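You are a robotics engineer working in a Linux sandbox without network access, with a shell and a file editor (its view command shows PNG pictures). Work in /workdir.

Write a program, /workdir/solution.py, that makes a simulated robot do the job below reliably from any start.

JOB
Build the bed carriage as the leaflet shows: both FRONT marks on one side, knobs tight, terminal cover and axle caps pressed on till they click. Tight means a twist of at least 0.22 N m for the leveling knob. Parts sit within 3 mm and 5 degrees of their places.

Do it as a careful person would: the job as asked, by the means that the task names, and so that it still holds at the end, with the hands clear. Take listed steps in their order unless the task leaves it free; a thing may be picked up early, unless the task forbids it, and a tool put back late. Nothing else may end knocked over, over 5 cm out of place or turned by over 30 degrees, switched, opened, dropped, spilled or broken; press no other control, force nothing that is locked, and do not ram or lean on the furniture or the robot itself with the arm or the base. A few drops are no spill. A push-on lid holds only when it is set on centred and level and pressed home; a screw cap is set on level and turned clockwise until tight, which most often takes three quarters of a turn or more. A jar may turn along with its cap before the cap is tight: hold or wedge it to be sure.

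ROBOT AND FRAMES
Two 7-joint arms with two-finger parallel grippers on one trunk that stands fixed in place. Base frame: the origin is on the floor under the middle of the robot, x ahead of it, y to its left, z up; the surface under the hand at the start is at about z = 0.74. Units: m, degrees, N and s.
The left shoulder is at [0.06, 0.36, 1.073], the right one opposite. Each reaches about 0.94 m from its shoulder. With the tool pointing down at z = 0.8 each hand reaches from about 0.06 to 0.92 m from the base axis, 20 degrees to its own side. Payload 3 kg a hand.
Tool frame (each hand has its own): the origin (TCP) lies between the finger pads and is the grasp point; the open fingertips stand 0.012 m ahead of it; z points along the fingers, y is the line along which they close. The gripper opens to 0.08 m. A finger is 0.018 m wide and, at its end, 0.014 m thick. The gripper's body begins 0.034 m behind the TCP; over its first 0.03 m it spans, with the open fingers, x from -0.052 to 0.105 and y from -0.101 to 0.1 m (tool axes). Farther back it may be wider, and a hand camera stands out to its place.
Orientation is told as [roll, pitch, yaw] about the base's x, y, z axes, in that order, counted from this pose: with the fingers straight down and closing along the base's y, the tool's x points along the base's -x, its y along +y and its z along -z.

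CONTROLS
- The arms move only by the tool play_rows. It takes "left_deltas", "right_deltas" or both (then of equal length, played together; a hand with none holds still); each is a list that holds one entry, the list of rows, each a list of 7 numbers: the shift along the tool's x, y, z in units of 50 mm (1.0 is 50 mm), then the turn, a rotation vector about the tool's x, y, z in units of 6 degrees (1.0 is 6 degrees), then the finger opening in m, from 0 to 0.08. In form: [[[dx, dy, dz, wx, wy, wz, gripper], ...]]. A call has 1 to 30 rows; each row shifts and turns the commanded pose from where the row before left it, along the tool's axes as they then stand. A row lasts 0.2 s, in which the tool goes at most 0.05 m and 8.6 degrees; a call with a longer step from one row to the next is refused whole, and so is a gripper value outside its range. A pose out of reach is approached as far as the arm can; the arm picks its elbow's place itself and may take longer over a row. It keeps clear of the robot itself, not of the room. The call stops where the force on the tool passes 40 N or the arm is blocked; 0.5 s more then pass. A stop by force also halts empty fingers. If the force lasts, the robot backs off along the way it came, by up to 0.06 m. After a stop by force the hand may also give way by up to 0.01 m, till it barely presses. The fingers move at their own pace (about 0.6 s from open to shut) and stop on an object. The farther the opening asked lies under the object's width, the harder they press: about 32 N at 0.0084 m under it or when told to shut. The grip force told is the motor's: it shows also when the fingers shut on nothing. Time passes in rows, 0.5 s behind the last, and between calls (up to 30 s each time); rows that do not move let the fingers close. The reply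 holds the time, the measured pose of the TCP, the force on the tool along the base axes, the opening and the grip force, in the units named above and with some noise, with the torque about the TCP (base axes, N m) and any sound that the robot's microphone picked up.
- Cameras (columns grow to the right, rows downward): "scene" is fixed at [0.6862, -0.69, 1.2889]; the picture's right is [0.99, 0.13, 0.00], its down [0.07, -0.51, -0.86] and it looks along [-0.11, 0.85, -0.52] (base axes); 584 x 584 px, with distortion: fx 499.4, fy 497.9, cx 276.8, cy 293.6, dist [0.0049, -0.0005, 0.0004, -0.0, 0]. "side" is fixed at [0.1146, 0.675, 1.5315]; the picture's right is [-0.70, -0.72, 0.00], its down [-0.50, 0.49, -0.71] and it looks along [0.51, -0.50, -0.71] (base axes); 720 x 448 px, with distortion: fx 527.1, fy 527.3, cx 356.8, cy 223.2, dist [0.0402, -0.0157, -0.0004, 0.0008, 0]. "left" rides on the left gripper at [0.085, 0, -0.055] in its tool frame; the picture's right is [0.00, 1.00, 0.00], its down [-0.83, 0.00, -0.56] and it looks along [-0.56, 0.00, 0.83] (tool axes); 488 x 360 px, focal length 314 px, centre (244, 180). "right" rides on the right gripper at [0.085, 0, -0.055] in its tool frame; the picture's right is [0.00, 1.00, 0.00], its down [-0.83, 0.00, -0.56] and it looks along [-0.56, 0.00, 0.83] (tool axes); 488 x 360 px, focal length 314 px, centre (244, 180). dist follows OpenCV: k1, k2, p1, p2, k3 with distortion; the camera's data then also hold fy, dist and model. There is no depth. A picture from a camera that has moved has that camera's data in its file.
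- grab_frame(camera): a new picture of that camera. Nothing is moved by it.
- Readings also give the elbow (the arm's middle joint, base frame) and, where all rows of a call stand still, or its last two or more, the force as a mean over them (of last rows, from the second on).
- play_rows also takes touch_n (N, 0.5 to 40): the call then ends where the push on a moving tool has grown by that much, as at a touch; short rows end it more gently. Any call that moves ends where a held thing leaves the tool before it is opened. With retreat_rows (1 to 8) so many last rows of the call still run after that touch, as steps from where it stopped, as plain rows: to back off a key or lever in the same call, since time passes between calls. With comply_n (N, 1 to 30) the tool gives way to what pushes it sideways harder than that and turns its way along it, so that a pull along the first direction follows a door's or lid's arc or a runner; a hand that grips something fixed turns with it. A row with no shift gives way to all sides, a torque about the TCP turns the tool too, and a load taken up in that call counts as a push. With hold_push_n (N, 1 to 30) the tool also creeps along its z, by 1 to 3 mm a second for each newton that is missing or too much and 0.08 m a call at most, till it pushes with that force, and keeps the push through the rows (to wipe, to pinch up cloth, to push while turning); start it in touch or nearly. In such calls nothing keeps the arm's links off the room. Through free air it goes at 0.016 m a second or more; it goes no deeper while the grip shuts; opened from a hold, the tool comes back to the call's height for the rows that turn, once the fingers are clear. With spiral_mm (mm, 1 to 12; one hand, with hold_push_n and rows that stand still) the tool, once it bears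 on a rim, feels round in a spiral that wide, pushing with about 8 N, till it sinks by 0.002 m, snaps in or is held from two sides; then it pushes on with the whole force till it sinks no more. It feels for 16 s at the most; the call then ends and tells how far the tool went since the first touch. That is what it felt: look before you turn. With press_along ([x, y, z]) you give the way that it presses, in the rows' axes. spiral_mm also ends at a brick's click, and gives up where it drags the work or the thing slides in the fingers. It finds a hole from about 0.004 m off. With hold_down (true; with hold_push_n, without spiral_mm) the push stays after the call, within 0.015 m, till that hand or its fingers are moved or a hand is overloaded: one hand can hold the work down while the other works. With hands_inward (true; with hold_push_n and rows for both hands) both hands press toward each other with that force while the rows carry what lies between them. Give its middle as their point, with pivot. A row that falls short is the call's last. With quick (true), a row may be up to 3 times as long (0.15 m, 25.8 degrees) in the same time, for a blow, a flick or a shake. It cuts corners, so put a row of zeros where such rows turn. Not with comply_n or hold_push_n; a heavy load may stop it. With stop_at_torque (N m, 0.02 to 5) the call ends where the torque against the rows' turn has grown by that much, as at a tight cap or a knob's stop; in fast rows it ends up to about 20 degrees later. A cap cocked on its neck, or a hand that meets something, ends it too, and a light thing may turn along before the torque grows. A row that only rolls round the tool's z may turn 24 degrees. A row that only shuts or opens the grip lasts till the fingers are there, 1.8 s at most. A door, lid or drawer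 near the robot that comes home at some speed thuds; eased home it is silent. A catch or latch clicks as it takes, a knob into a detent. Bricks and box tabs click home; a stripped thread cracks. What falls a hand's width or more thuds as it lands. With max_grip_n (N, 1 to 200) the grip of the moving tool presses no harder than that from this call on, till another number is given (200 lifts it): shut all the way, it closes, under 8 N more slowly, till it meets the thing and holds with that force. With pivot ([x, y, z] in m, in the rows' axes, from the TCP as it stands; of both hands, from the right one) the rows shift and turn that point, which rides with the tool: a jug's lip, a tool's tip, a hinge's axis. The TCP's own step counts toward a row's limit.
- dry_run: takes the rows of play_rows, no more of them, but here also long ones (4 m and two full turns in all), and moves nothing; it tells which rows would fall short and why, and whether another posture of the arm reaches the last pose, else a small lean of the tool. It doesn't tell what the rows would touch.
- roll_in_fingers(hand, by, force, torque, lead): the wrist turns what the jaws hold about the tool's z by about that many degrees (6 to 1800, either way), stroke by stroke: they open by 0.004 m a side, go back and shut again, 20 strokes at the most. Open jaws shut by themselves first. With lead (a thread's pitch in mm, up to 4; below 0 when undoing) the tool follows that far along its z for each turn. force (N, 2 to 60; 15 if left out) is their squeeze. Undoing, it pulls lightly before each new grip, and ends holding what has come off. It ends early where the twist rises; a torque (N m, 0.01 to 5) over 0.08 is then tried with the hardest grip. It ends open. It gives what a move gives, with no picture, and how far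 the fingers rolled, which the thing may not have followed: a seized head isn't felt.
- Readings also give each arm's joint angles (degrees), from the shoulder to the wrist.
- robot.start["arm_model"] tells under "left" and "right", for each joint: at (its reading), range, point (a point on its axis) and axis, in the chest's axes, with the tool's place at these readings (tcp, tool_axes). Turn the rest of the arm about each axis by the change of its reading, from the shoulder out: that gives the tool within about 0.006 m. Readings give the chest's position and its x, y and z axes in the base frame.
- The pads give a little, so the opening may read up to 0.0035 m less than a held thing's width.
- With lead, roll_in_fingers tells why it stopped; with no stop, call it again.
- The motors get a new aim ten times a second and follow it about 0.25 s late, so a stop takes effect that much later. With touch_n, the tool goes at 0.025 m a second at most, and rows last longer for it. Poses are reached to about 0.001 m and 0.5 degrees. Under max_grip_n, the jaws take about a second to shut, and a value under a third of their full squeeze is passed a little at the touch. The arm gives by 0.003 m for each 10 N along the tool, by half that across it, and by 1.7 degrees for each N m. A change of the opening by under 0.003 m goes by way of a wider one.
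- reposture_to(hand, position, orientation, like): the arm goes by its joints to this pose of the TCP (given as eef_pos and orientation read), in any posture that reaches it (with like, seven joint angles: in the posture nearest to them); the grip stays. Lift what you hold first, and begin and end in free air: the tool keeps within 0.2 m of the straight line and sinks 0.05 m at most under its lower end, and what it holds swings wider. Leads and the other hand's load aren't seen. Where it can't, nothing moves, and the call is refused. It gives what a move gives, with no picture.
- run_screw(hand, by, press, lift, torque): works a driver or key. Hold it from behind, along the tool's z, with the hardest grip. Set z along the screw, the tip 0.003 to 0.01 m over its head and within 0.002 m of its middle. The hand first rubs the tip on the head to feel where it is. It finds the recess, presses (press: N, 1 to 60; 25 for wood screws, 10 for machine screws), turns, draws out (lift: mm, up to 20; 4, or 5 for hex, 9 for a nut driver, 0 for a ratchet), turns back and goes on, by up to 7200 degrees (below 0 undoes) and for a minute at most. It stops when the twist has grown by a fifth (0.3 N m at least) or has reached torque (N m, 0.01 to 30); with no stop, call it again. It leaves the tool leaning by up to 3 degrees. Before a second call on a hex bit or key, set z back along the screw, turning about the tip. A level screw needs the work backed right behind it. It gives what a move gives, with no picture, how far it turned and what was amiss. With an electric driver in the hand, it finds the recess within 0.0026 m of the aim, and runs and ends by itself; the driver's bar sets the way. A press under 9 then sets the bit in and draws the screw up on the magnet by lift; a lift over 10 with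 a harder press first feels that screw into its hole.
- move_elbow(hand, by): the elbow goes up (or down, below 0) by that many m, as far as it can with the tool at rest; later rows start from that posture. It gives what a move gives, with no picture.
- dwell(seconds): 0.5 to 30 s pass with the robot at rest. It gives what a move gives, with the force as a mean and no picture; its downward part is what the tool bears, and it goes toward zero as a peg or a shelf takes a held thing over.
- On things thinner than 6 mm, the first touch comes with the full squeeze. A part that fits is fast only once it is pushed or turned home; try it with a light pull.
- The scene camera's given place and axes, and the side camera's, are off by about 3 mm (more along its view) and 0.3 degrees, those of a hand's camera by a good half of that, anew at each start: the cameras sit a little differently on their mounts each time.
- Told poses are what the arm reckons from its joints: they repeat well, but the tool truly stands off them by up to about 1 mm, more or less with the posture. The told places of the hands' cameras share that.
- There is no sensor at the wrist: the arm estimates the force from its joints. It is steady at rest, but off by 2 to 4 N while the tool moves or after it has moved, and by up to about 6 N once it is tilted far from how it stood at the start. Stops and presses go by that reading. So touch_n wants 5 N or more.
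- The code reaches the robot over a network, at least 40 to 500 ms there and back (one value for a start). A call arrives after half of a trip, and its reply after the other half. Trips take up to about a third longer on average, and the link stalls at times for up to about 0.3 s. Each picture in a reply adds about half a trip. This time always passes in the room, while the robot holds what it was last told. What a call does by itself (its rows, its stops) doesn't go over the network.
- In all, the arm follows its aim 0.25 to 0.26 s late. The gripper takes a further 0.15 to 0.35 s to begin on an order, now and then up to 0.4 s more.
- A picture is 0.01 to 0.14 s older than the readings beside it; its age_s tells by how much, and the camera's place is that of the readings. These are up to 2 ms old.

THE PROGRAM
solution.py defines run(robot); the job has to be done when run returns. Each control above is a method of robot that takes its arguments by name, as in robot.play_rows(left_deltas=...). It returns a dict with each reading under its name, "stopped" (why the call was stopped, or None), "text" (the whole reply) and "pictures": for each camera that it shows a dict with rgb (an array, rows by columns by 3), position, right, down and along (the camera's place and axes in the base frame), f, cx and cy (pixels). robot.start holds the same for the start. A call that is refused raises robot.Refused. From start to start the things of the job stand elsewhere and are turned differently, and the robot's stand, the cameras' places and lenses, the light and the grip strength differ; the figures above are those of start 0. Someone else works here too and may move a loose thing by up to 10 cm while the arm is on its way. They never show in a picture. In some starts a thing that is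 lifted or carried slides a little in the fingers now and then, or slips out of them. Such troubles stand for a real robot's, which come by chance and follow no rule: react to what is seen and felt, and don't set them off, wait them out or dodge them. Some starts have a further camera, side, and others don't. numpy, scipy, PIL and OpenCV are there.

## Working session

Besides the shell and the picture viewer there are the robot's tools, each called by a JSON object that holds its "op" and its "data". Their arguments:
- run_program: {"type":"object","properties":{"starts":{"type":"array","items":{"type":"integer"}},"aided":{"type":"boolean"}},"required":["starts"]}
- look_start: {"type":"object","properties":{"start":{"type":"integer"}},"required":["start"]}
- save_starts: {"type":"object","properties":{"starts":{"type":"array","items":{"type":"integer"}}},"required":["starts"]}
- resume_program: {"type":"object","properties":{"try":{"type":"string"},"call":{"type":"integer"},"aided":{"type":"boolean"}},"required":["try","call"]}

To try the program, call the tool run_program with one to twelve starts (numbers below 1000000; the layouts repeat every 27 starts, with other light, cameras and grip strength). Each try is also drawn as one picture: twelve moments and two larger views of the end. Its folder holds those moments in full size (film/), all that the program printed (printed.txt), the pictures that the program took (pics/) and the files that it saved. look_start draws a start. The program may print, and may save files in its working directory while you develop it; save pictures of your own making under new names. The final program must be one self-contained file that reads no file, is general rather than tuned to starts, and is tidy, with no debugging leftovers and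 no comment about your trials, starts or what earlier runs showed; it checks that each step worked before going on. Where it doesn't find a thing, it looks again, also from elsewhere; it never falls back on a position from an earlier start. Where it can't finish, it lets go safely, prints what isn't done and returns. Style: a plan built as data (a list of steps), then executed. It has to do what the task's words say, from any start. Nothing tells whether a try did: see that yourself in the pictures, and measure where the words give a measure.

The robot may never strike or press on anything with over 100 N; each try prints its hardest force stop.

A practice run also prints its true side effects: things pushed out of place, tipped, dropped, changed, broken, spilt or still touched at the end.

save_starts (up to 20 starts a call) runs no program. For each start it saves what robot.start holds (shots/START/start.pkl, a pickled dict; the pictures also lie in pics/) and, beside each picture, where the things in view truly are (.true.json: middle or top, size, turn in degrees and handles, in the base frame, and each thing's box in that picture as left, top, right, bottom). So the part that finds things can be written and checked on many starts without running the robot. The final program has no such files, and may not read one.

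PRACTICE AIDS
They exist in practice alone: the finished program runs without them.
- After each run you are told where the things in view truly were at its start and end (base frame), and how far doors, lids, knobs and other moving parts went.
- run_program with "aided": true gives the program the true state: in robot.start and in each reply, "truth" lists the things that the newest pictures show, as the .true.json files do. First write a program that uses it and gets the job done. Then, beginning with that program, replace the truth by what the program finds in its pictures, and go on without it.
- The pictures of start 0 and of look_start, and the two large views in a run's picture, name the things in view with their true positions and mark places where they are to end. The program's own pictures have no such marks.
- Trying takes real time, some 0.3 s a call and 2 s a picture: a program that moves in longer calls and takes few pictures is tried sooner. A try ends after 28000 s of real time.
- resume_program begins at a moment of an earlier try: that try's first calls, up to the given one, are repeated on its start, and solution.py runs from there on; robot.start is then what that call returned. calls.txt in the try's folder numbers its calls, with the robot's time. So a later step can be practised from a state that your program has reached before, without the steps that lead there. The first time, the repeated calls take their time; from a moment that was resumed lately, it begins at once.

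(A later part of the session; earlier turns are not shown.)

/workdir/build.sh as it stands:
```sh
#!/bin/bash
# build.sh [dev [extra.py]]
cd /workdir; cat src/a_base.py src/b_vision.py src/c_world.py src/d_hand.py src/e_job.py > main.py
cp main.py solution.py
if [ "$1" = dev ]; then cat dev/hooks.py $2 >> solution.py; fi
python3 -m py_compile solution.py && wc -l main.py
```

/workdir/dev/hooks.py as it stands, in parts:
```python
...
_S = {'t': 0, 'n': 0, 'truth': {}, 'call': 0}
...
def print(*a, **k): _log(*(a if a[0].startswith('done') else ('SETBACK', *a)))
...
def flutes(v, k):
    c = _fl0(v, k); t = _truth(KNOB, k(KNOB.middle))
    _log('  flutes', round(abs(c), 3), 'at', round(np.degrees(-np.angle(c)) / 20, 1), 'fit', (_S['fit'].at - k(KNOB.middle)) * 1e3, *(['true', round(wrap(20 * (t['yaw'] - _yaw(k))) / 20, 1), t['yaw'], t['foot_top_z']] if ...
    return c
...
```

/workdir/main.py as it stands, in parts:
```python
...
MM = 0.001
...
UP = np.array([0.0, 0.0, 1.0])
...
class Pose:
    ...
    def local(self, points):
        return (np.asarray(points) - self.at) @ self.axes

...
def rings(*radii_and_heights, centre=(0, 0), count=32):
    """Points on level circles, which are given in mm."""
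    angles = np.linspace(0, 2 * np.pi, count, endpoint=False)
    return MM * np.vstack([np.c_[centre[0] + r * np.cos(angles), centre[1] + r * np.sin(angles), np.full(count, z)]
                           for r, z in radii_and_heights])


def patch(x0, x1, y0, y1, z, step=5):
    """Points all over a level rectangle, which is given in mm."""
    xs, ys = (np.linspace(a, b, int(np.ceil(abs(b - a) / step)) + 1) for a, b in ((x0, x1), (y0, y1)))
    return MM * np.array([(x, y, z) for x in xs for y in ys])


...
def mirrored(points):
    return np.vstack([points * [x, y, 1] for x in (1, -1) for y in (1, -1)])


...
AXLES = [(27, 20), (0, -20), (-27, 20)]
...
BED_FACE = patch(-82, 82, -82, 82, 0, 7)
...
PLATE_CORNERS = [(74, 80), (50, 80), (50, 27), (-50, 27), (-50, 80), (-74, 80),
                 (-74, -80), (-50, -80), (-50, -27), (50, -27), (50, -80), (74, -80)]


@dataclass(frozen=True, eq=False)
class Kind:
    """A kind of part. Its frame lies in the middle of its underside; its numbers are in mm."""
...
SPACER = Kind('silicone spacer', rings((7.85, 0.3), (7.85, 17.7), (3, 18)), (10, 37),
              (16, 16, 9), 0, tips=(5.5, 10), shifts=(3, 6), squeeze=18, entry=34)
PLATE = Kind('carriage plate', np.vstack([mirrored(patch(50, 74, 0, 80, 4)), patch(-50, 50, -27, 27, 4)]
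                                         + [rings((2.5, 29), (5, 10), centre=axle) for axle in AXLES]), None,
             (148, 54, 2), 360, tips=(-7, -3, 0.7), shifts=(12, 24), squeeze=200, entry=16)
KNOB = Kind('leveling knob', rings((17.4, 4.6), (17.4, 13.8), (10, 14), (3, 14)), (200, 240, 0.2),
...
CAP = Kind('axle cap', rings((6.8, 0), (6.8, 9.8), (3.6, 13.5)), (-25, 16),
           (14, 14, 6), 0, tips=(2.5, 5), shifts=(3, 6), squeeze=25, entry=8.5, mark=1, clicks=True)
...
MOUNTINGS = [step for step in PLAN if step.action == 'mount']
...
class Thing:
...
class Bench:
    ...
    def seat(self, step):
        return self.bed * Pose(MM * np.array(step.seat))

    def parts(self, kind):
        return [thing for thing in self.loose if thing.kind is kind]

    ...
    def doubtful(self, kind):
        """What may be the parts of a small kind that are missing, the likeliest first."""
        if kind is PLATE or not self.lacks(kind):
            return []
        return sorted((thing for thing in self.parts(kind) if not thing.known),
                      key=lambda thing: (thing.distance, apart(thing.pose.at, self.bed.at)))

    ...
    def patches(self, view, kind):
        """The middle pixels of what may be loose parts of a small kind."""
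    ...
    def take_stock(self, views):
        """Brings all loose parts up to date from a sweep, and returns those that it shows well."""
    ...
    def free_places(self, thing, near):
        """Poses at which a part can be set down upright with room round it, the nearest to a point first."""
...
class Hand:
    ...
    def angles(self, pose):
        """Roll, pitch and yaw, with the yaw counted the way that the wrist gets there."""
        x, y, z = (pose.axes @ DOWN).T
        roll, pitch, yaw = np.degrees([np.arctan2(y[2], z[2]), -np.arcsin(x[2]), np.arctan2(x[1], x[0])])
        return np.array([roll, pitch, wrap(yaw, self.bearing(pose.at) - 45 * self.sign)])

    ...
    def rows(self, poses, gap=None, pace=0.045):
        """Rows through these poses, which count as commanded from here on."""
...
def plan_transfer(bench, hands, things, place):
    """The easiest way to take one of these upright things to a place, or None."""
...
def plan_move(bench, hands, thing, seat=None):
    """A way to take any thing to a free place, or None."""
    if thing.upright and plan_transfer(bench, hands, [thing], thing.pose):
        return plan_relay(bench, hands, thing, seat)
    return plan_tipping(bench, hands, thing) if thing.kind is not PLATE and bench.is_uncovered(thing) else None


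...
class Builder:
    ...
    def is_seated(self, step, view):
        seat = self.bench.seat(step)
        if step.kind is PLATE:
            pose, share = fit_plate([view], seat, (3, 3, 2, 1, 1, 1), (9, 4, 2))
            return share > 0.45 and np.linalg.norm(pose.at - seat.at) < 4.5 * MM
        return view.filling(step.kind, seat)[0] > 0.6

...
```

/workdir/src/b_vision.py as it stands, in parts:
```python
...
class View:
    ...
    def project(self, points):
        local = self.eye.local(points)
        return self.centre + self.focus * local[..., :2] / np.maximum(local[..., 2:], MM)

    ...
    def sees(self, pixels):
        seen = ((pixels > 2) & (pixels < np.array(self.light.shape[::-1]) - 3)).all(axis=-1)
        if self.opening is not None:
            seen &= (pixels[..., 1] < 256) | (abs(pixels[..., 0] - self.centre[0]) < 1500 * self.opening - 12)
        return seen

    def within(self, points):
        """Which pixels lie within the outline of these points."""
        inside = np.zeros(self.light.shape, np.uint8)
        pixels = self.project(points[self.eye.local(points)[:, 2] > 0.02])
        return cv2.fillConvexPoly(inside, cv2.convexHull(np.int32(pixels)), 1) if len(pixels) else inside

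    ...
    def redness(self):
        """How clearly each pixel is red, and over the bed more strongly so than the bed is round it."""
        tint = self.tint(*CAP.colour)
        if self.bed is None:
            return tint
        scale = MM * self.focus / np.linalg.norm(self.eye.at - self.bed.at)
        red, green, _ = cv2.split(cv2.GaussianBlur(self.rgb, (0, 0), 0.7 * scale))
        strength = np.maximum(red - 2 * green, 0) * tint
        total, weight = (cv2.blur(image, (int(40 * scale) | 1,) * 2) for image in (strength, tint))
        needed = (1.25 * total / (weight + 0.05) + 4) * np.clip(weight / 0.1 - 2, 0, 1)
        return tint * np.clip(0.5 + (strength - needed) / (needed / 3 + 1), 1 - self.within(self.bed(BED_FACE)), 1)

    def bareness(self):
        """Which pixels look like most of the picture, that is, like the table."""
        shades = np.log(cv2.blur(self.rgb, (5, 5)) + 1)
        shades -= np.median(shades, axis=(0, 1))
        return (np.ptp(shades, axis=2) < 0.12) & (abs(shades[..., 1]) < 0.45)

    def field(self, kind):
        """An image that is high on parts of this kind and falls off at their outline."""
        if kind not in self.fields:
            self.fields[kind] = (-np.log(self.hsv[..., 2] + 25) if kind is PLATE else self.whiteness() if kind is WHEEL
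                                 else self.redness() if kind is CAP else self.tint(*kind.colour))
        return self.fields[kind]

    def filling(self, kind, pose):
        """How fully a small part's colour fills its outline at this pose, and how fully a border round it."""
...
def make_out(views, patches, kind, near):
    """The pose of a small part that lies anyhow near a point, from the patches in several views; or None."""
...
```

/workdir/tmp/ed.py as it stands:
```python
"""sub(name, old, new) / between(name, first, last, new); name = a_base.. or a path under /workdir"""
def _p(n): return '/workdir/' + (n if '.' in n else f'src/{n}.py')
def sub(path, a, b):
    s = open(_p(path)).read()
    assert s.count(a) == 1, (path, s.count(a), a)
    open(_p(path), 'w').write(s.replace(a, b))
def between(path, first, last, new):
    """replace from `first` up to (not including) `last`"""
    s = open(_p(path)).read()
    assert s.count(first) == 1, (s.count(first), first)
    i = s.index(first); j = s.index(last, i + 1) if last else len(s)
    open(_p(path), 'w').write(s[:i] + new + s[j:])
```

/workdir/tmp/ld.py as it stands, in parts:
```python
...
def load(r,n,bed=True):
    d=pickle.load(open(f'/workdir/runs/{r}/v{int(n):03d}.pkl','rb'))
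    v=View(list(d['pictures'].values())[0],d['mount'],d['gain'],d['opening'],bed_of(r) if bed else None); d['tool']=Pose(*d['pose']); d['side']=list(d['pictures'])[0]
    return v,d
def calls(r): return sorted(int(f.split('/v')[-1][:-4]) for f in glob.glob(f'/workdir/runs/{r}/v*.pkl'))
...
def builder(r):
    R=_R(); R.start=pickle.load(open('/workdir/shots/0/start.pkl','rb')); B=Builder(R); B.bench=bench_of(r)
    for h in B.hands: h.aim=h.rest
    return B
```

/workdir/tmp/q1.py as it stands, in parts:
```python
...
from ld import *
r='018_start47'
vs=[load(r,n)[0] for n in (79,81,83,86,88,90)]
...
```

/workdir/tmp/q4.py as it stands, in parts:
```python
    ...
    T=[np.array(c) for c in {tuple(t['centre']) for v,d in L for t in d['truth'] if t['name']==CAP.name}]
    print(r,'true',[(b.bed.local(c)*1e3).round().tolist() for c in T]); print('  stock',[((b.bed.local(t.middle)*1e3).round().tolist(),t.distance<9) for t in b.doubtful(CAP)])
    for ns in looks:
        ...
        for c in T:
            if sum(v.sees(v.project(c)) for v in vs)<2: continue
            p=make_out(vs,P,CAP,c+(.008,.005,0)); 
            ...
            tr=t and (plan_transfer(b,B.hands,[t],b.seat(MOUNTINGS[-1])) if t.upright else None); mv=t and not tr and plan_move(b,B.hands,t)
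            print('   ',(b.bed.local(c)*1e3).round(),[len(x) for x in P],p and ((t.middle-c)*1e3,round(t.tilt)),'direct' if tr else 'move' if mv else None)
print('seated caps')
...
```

View /workdir/tmp/a.png

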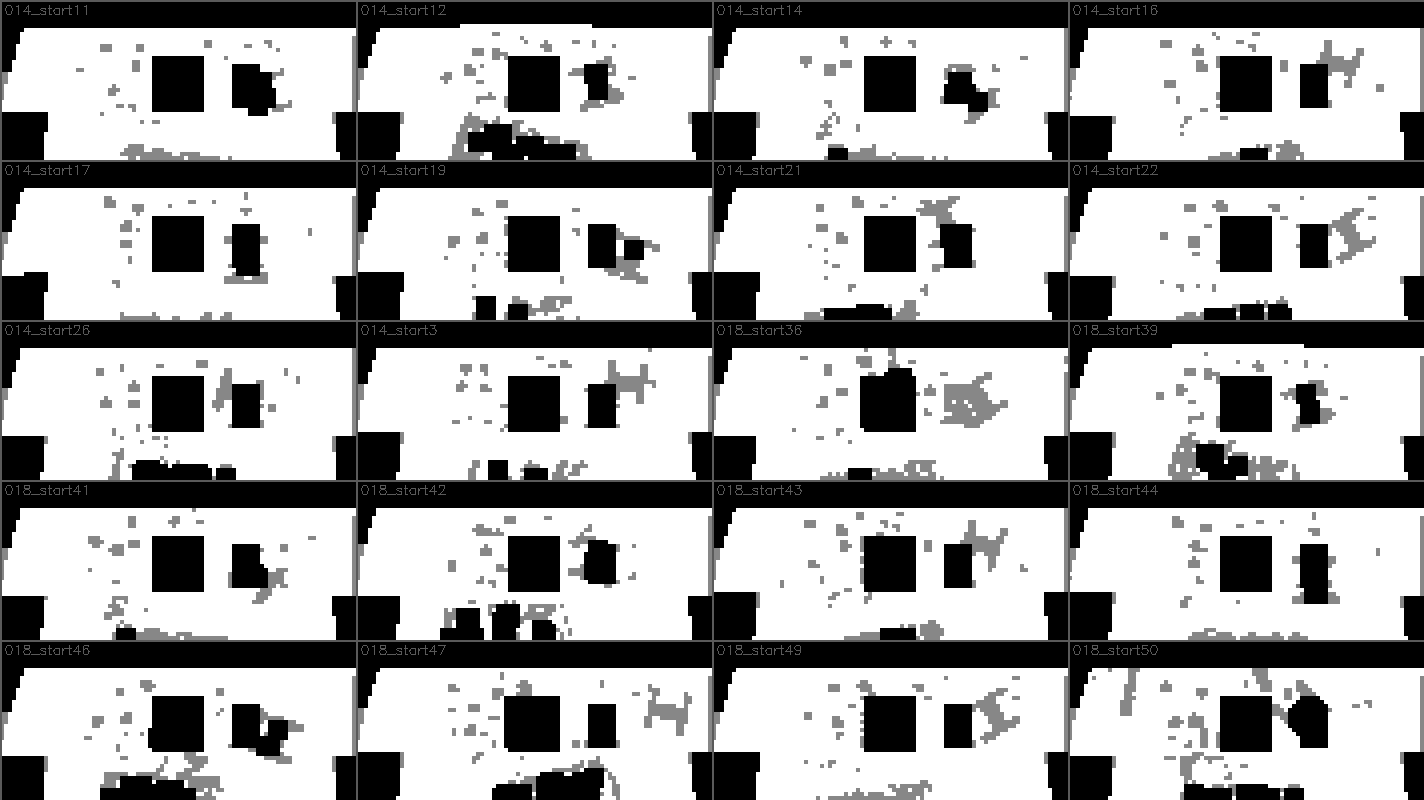

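```bash
cd /workdir/tmp && cat > e2.py <<'E'
from ed import *
between('b_vision','''        total, weight = (cv2.blur(image, (int(40 * scale) | 1,) * 2)''','''    def bareness''','''        total, weight = (cv2.blur(image, (int(40 * scale) | 1,) * 2) for image in (strength, tint))
        on_bed = self.within(self.bed(BED_FACE)) * (cv2.blur(tint, (int(28 * scale) | 1,) * 2) > 0.5)
        return tint * np.clip(3 * strength / (1.25 * total / (weight + 0.05) + 4) - 2.5, 1 - on_bed, 1)

''')
sub('tmp/q4.py',"round(t.tilt))","round(t.tilt),TT[tuple(c)])")
sub('tmp/q4.py',"    print(r,'true'","    TT={tuple(t['centre']):t['tilt'] for v,d in L for t in d['truth']}\n    print(r,'true'")
sub('tmp/q4.py',"[((b.bed.local(t.middle)*1e3).round().tolist(),t.distance<9) for t in b.doubtful(CAP)]","' '.join(f\"{(b.bed.local(t.middle)*1e3)[:2].round().astype(int)}{'!' if t.distance<9 else ''}\" for t in b.doubtful(CAP))")
sub('tmp/q4.py',"            if sum(v.sees(v.project(c)) for v in vs)<2: continue","            if sum(v.sees(v.project(c)) for v in vs)<2 or (abs(b.bed.local(c)[1])>30 and (b.bed.local(c)[1]>0)!=(ns is looks[0])): continue")
E
python3 e2.py; cd ..; ./build.sh; cd tmp; python3 q4.py
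cat > q5.py <<'E'
from ld import *
L=[('018_start44',(360,364,366,368)),('018_start46',(439,441,450,452)),('018_start50',(395,397,399,406))]
cv2.imwrite('a.png',np.vstack([np.hstack([cv2.resize(np.uint8(np.clip(v.rgb[...,::-1]*.6+v.field(CAP)[...,None]*[0,200,0],0,255)),None,fx=.75,fy=.75) for v in (load(r,n)[0] for n in ns)]) for r,ns in L]))
E
python3 q5.py
```

```text
1504 main.py
018_start44 true [[22.0, -49.0, 7.0], [-56.0, -12.0, 30.0], [8.0, 63.0, 7.0]]
  stock [-44 -14]! [-71 -37]! [-42 -28]! [16 61]! [ 29 -50]! [-41  11]! [-70  50]! [ 29 -36]! [ 67 -62]! [-30  13] [-34 -20] [-33  36] [-32  48] [ 64 -29] [66 24] [ 66 -43] [-24  76] [66 45] [-20 -77] [-34 -73] [ 43 -75] [-37  81] [49 75] [66 65] [ 70 -74] [65 79] [78 72]
    [ 22. -49.   7.] [8, 6, 6] (array([-14. , 112.1,   0.4]), 0, 0) direct
    [-56. -12.  30.] [8, 6, 6] (array([ 1. ,  0.1, -0.3]), 90, 0) move
    [ 8. 63.  7.] [8, 6, 6] (array([0. , 0.1, 0.4]), 0, 0) direct
    [ 22. -49.   7.] [5, 3, 5] (array([ 0.2, -0.6,  0.7]), 0, 0) None
    [-56. -12.  30.] [5, 3, 5] (array([ 78.2, -37.6, -22.3]), 0, 0) None
018_start46 true [[34.0, 51.0, 7.0], [-59.0, 22.0, 30.0], [-19.0, -49.0, 7.0]]
  stock [-50  29]! [-13 -51]! [-50  13]! [42 49]! [-48  44]! [-50  -3]! [77 74]! [-13 -37]! [ 75 -72]! [-23 -24] [-33  14] [27 36] [-34 -33] [-38 -48] [ 57 -22] [63 25] [ 60 -33] [ 62 -44] [-21 -77] [-26  77] [-35 -74] [ 63 -56] [46 72] [ 41 -76] [-36  79] [61 65] [-61 -73] [-63  73] [59 77] [ 61 -77]
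    [34. 51.  7.] [5, 6, 4] (array([ 0.2, -0.5, -0.1]), 0, 0) None
    [-59.  22.  30.] [5, 6, 4] (array([0.1, 0.8, 0.2]), 90, 0) move
    [-19. -49.   7.] [5, 6, 4] (array([52.2, 99.5, -0.1]), 0, 0) None
    [-19. -49.   7.] [5, 3, 5] (array([-1. , -0.3,  1. ]), 0, 0) direct
018_start50 true [[-54.0, -11.0, 30.0], [13.0, -42.0, 7.0], [5.0, 47.0, 7.0]]
  stock [-71 -57]! [-43 -13]! [-69  22]! [ 18 -44]! [-41 -28]! [12 43]! [-70 -74]! [-41  11]! [ 18 -31]! [-30  13] [-34 -20] [-32  25] [-33  35] [-31  49] [ 64 -29] [66 26] [ 66 -42] [65 44] [-25  76] [-21 -78] [-33 -74] [-72  42] [ 42 -72] [-37  79] [44 78] [65 64] [-70  71] [ 64 -77] [64 79] [ 79 -69] [78 72]
    [ 13. -42.   7.] [8, 4, 6] (array([-9.4, 88.3,  0. ]), 90, 0) move
    [ 5. 47.  7.] [8, 4, 6] (array([-1.4, -0.7,  0. ]), 90, 0) move
    [-54. -11.  30.] [9, 5, 3] (array([-0.5,  0.2, -0.6]), 90, 0) move
    [ 13. -42.   7.] [9, 5, 3] (array([-1.9,  0.2, -0.2]), 90, 0) None
seated caps
014_start11 0.96>0.91 0.94>0.87 0.97>0.82
014_start21 0.94>0.84 0.99>0.93 0.99>0.70
014_start26 0.99>0.92 1.00>0.94 0.99>0.83
014_start3 0.90>0.84 0.86>0.86 0.83>0.74
018_start36 0.96>0.89 0.97>0.96 0.88>0.81
018_start39 0.85>0.82 0.93>0.93 0.92>0.79
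018_start42 0.96>0.96 0.99>0.98 0.97>0.77
018_start43 0.97>0.97 0.89>0.83 0.98>0.77
```

View /workdir/tmp/a.png

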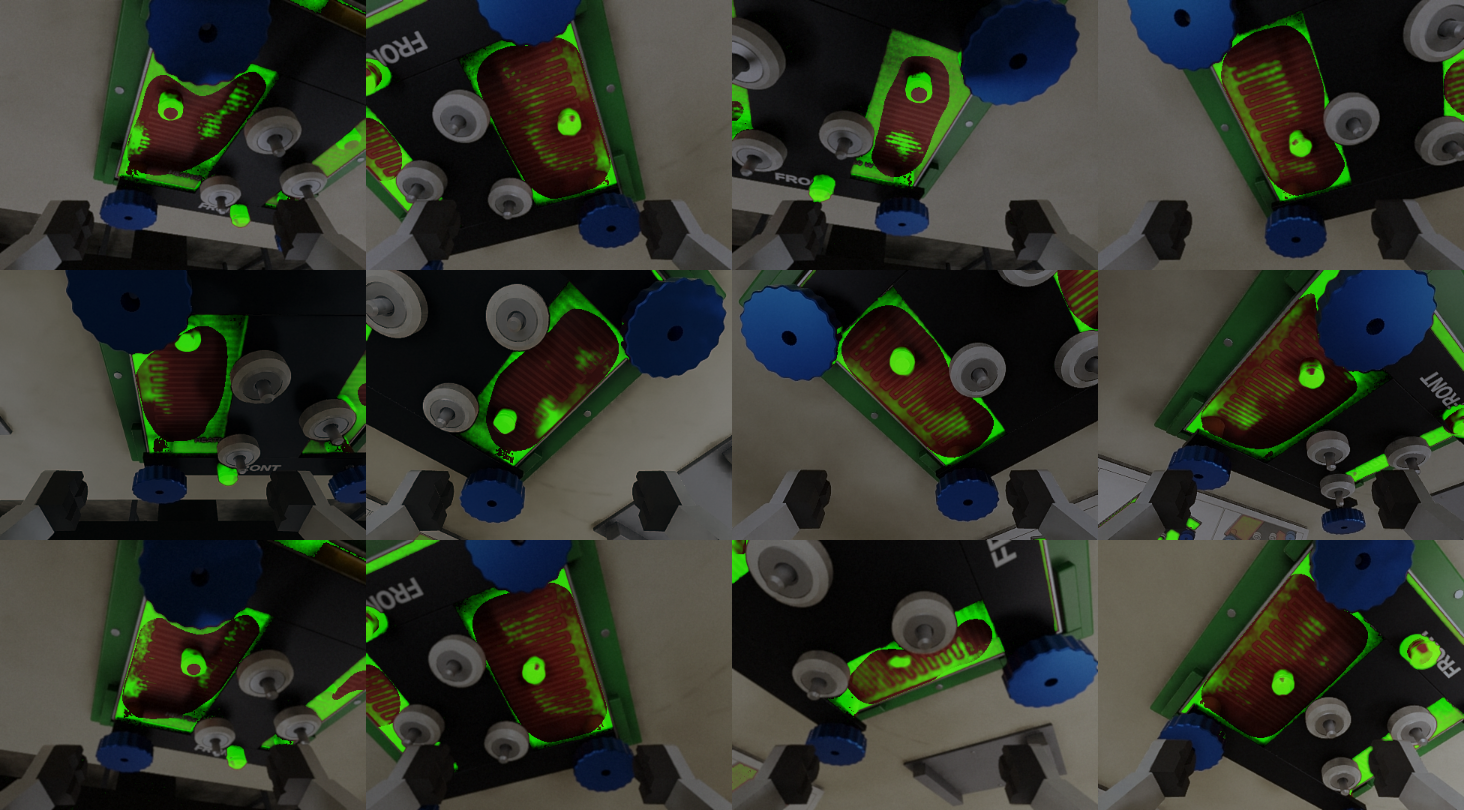

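```bash
cd /workdir/tmp && cat > e2.py <<'E'
from ed import *
sub('b_vision','''        on_bed = self.within(self.bed(BED_FACE)) * (cv2.blur(tint, (int(28 * scale) | 1,) * 2) > 0.5)
        return tint * np.clip(3 * strength / (1.25 * total / (weight + 0.05) + 4) - 2.5, 1 - on_bed, 1)
''','''        elsewhere = 1 - self.within(self.bed(BED_FACE))
        for bar in PLATE_BARS:
            elsewhere |= self.within(self.bed(bar * (0.98, 0.95, 1) + 18 * MM * UP))
        return tint * np.clip(3 * strength / (1.25 * total / (weight + 0.05) + 4) - 2.5, elsewhere, 1)
''')
sub('a_base','''                 (-74, -80), (-50, -80), (-50, -27), (50, -27), (50, -80), (74, -80)]
''','''                 (-74, -80), (-50, -80), (-50, -27), (50, -27), (50, -80), (74, -80)]
PLATE_BARS = [patch(50, 74, -80, 80, 4), patch(-74, -50, -80, 80, 4), patch(-54, 54, -27, 27, 4)]
''')
sub('a_base','''PLATE = Kind('carriage plate', np.vstack([mirrored(patch(50, 74, 0, 80, 4)), patch(-50, 50, -27, 27, 4)]
                                         + [rings((2.5, 29), (5, 10), centre=axle) for axle in AXLES]), None,
''','''PLATE = Kind('carriage plate', np.vstack(PLATE_BARS + [rings((2.5, 29), (5, 10), centre=axle) for axle in AXLES]), None,
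''')
E
python3 e2.py; cd ..; ./build.sh; cd tmp; python3 q4.py; python3 q5.py
```

```text
1506 main.py
018_start44 true [[22.0, -49.0, 7.0], [-56.0, -12.0, 30.0], [8.0, 63.0, 7.0]]
  stock [-44 -14]! [16 61]! [-39 -26]! [ 29 -50]! [-70 -73]! [-41  11]! [ 29 -36]! [ 68 -23] [-73 -22] [68 36] [-73  28] [-22 -79] [-73 -38] [68 47] [ 68 -50] [-73  46] [ 43 -75] [-72 -60] [53 80] [-73  68] [ 70 -78]
    [ 22. -49.   7.] [5, 3, 2] (array([-14. , 112.1,   0.4]), 0, 0) direct
    [-56. -12.  30.] [5, 3, 2] (array([-1.2, -1.8, -2.1]), 90, 0) move
    [ 8. 63.  7.] [5, 3, 2] (array([0. , 0.1, 0.4]), 0, 0) direct
    [ 22. -49.   7.] [2, 1, 4] (array([ 0.2, -0.6,  0.7]), 0, 0) None
    [-56. -12.  30.] [2, 1, 4] (array([ 78.2, -37.6, -22.3]), 0, 0) None
018_start46 true [[34.0, 51.0, 7.0], [-59.0, 22.0, 30.0], [-19.0, -49.0, 7.0]]
  stock [-50  28]! [-13 -51]! [-50  13]! [40 54]! [-50  44]! [-50  -3]! [42 42]! [-13 -37]! [46 72] [ 41 -76] [-74  77] [-74 -77]
    [34. 51.  7.] [2, 2, 4] (array([ 0.2, -0.5, -0.1]), 0, 0) None
    [-59.  22.  30.] [2, 2, 4] (array([0. , 0.7, 0.2]), 90, 0) move
    [-19. -49.   7.] [2, 2, 4] (array([52.2, 99.5, -0.1]), 0, 0) None
    [-19. -49.   7.] [1, 1, 2] (array([-1. , -0.3,  1. ]), 0, 0) direct
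018_start50 true [[-54.0, -11.0, 30.0], [13.0, -42.0, 7.0], [5.0, 47.0, 7.0]]
  stock [-43 -13]! [-68 -28]! [ 18 -44]! [-38 -25]! [12 43]! [-41  11]! [ 18 -31]! [ -3 -38] [-31 -70] [-64 -47] [-74  30] [-18 -78] [-73 -36] [ 42 -72] [69 49] [ 68 -55] [44 78] [-74  70] [-74 -71] [ 69 -78] [ 78 -70]
    [ 13. -42.   7.] [4, 1, 2] (array([-9.4, 88.1, -0.2]), 90, 0) move
    [ 5. 47.  7.] [4, 1, 2] (array([-1.4, -0.9, -0.2]), 90, 0) move
    [-54. -11.  30.] [3, 2, 1] (array([-0.6,  0.1, -0.6]), 90, 0) move
    [ 13. -42.   7.] [3, 2, 1] (array([-1.9,  0.2, -0.2]), 90, 0) None
seated caps
014_start11 0.96>0.93 0.94>0.91 0.97>0.91
014_start21 0.94>0.79 0.99>0.99 0.99>0.66
014_start26 0.99>0.92 1.00>1.00 0.99>0.82
014_start3 0.90>0.80 0.86>0.86 0.83>0.66
018_start36 0.96>0.89 0.97>0.97 0.88>0.81
018_start39 0.85>0.85 0.93>0.93 0.92>0.78
018_start42 0.96>0.93 0.99>0.99 0.97>0.75
018_start43 0.97>0.97 0.89>0.82 0.98>0.75
```

View /workdir/tmp/a.png

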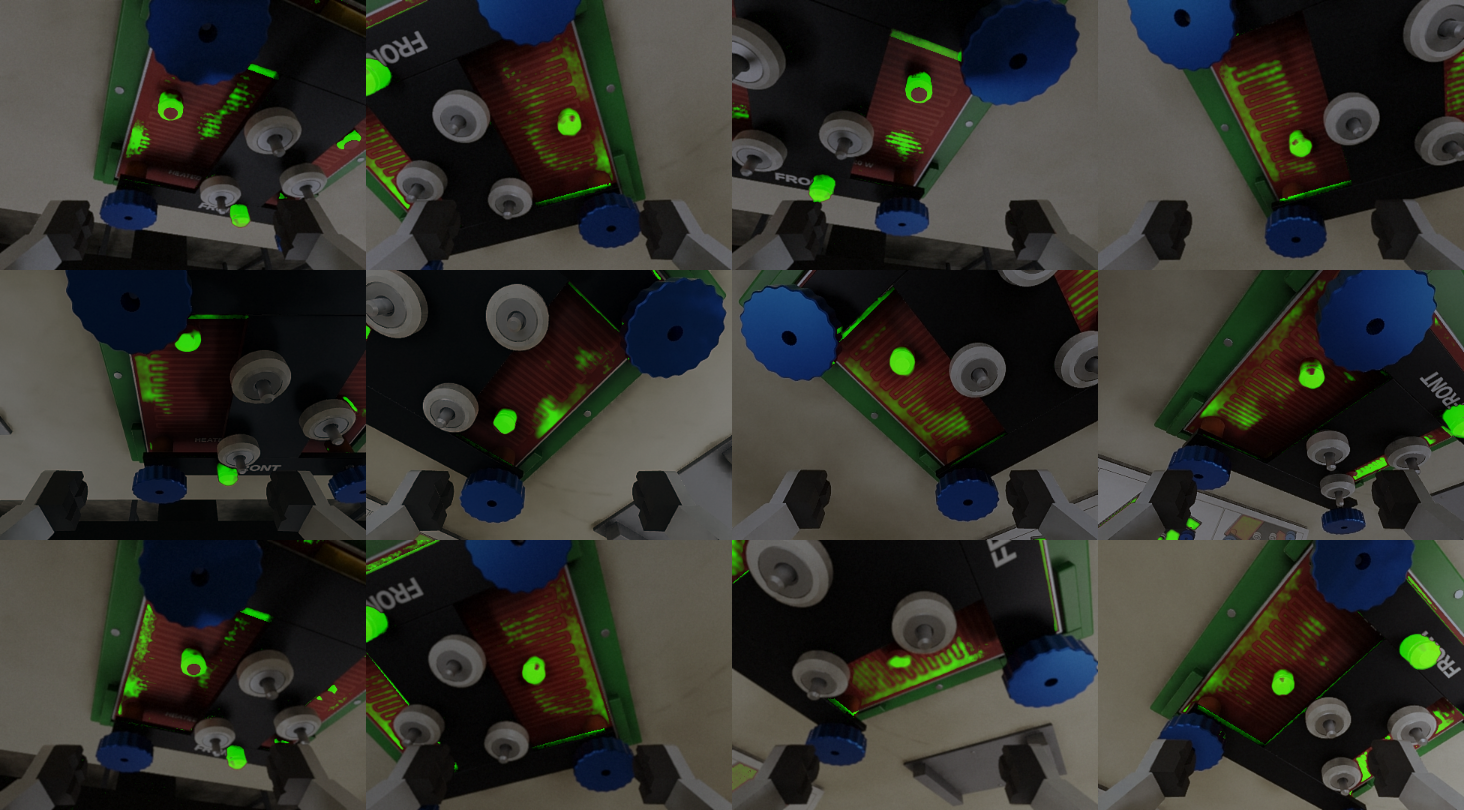

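```bash
cd /workdir/tmp && cat > e2.py <<'E'
from ed import *
sub('b_vision',"self.bed(bar * (0.98, 0.95, 1) + 18 * MM * UP)","self.bed(bar + 18 * MM * UP)")
sub('e_job',"return view.filling(step.kind, seat)[0] > 0.6","return view.filling(step.kind, seat)[0] > 0.5")
E
python3 e2.py; cd ..; ./build.sh; cd tmp; cat > q6.py <<'E'
from ld import *
import time
def desc(t): return t and f'{t.thing.kind.name} {t.hand.side} {t.hand.angles(t.start)}>{t.hand.angles(t.end)} to {t.end.at*1e3} cost {t.cost:.1f}'
r='018_start47'; B=builder(r); b=B.bench; b.mounted={s.seat:Thing(s.kind,b.seat(s)) for s in MOUNTINGS[:5]}
for t in b.take_stock([load(r,n)[0] for n in (79,81,83,86,88,90)]): t.known=True
print(desc(plan_transfer(b,B.hands,b.parts(PLATE),b.seat(MOUNTINGS[5]))))
r='018_start41'; B=builder(r); b=B.bench
b.take_stock([load(r,n)[0] for n in calls(r)[:6]]); b.loose=[]
b.mounted={s.seat:Thing(s.kind,b.seat(s)) for s in MOUNTINGS[:4]}
ns=[n for n in calls(r) if 125<n<=139]; print(ns)
for t in b.take_stock([load(r,n)[0] for n in ns]): t.known=True
b.loose=[t for t in b.loose if t.kind is not SPACER and t.known]
vs=[load(r,n)[0] for n in [n for n in calls(r) if 80<n<=87]]
p=make_out(vs,[b.patches(v,SPACER) for v in vs],SPACER,np.array([.597,.414,.749])); s=Thing(SPACER,p); b.loose.append(s)
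t0=time.time();print(s.middle*1e3,desc(plan_move(b,B.hands,s)),time.time()-t0)
P=b.parts(PLATE)[0]
print(desc(plan_transfer(b,B.hands,[P],P.pose)),time.time()-t0); print(desc(plan_move(b,B.hands,P)),time.time()-t0)
print([(x.at*1e3).round() for x in b.free_places(P,P.pose.at)])
E
python3 q6.py
```

```text
1506 main.py
carriage plate left [   0.    -0.  -102.5]>[ 0.  -0.   0.1] to [759.3  10.3 783.7] cost 3.4
[126, 128, 130, 135, 137, 139]
[597.1 412.5 752.5] None 4.488407611846924
carriage plate left [  1.  -19.9  51.5]>[  1.  -19.9  51.5] to [631.8 386.7 773.6] cost 8.1 4.6741838455200195
carriage plate left [ 0.9 -9.9 51.7]>[  0.  -10.   -0.1] to [640.4 544.2 754.1] cost 5.9 4.999751567840576
[array([640., 544., 740.]), array([670., 544., 740.]), array([610., 544., 740.]), array([700., 544., 740.]), array([580., 544., 740.]), array([805., 424., 740.]), array([730., 544., 740.]), array([535., 529., 740.]), array([655., 574., 740.]), array([625., 574., 740.]), array([805., 469., 740.]), array([685., 574., 740.]), array([595., 574., 740.]), array([760., 544., 740.]), array([550., 559., 740.]), array([715., 574., 740.])]
```

```bash
cd /workdir/tmp && cat > e2.py <<'E'
from ed import *
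sub('dev/hooks.py',"""t['yaw'], t['foot_top_z']] if t else []))""","""t['yaw'], t['foot_top_z']] if t else []), 'Tz', _S['reply'].get(list(_S['reply']['pictures'])[0] + '_ft_torque', [0] * 3)[2], 'grip', _S['reply'].get(list(_S['reply']['pictures'])[0] + '_grasp_force'))""")
E
python3 e2.py; cd ..; ./build.sh dev
```

```text
1506 main.py
```

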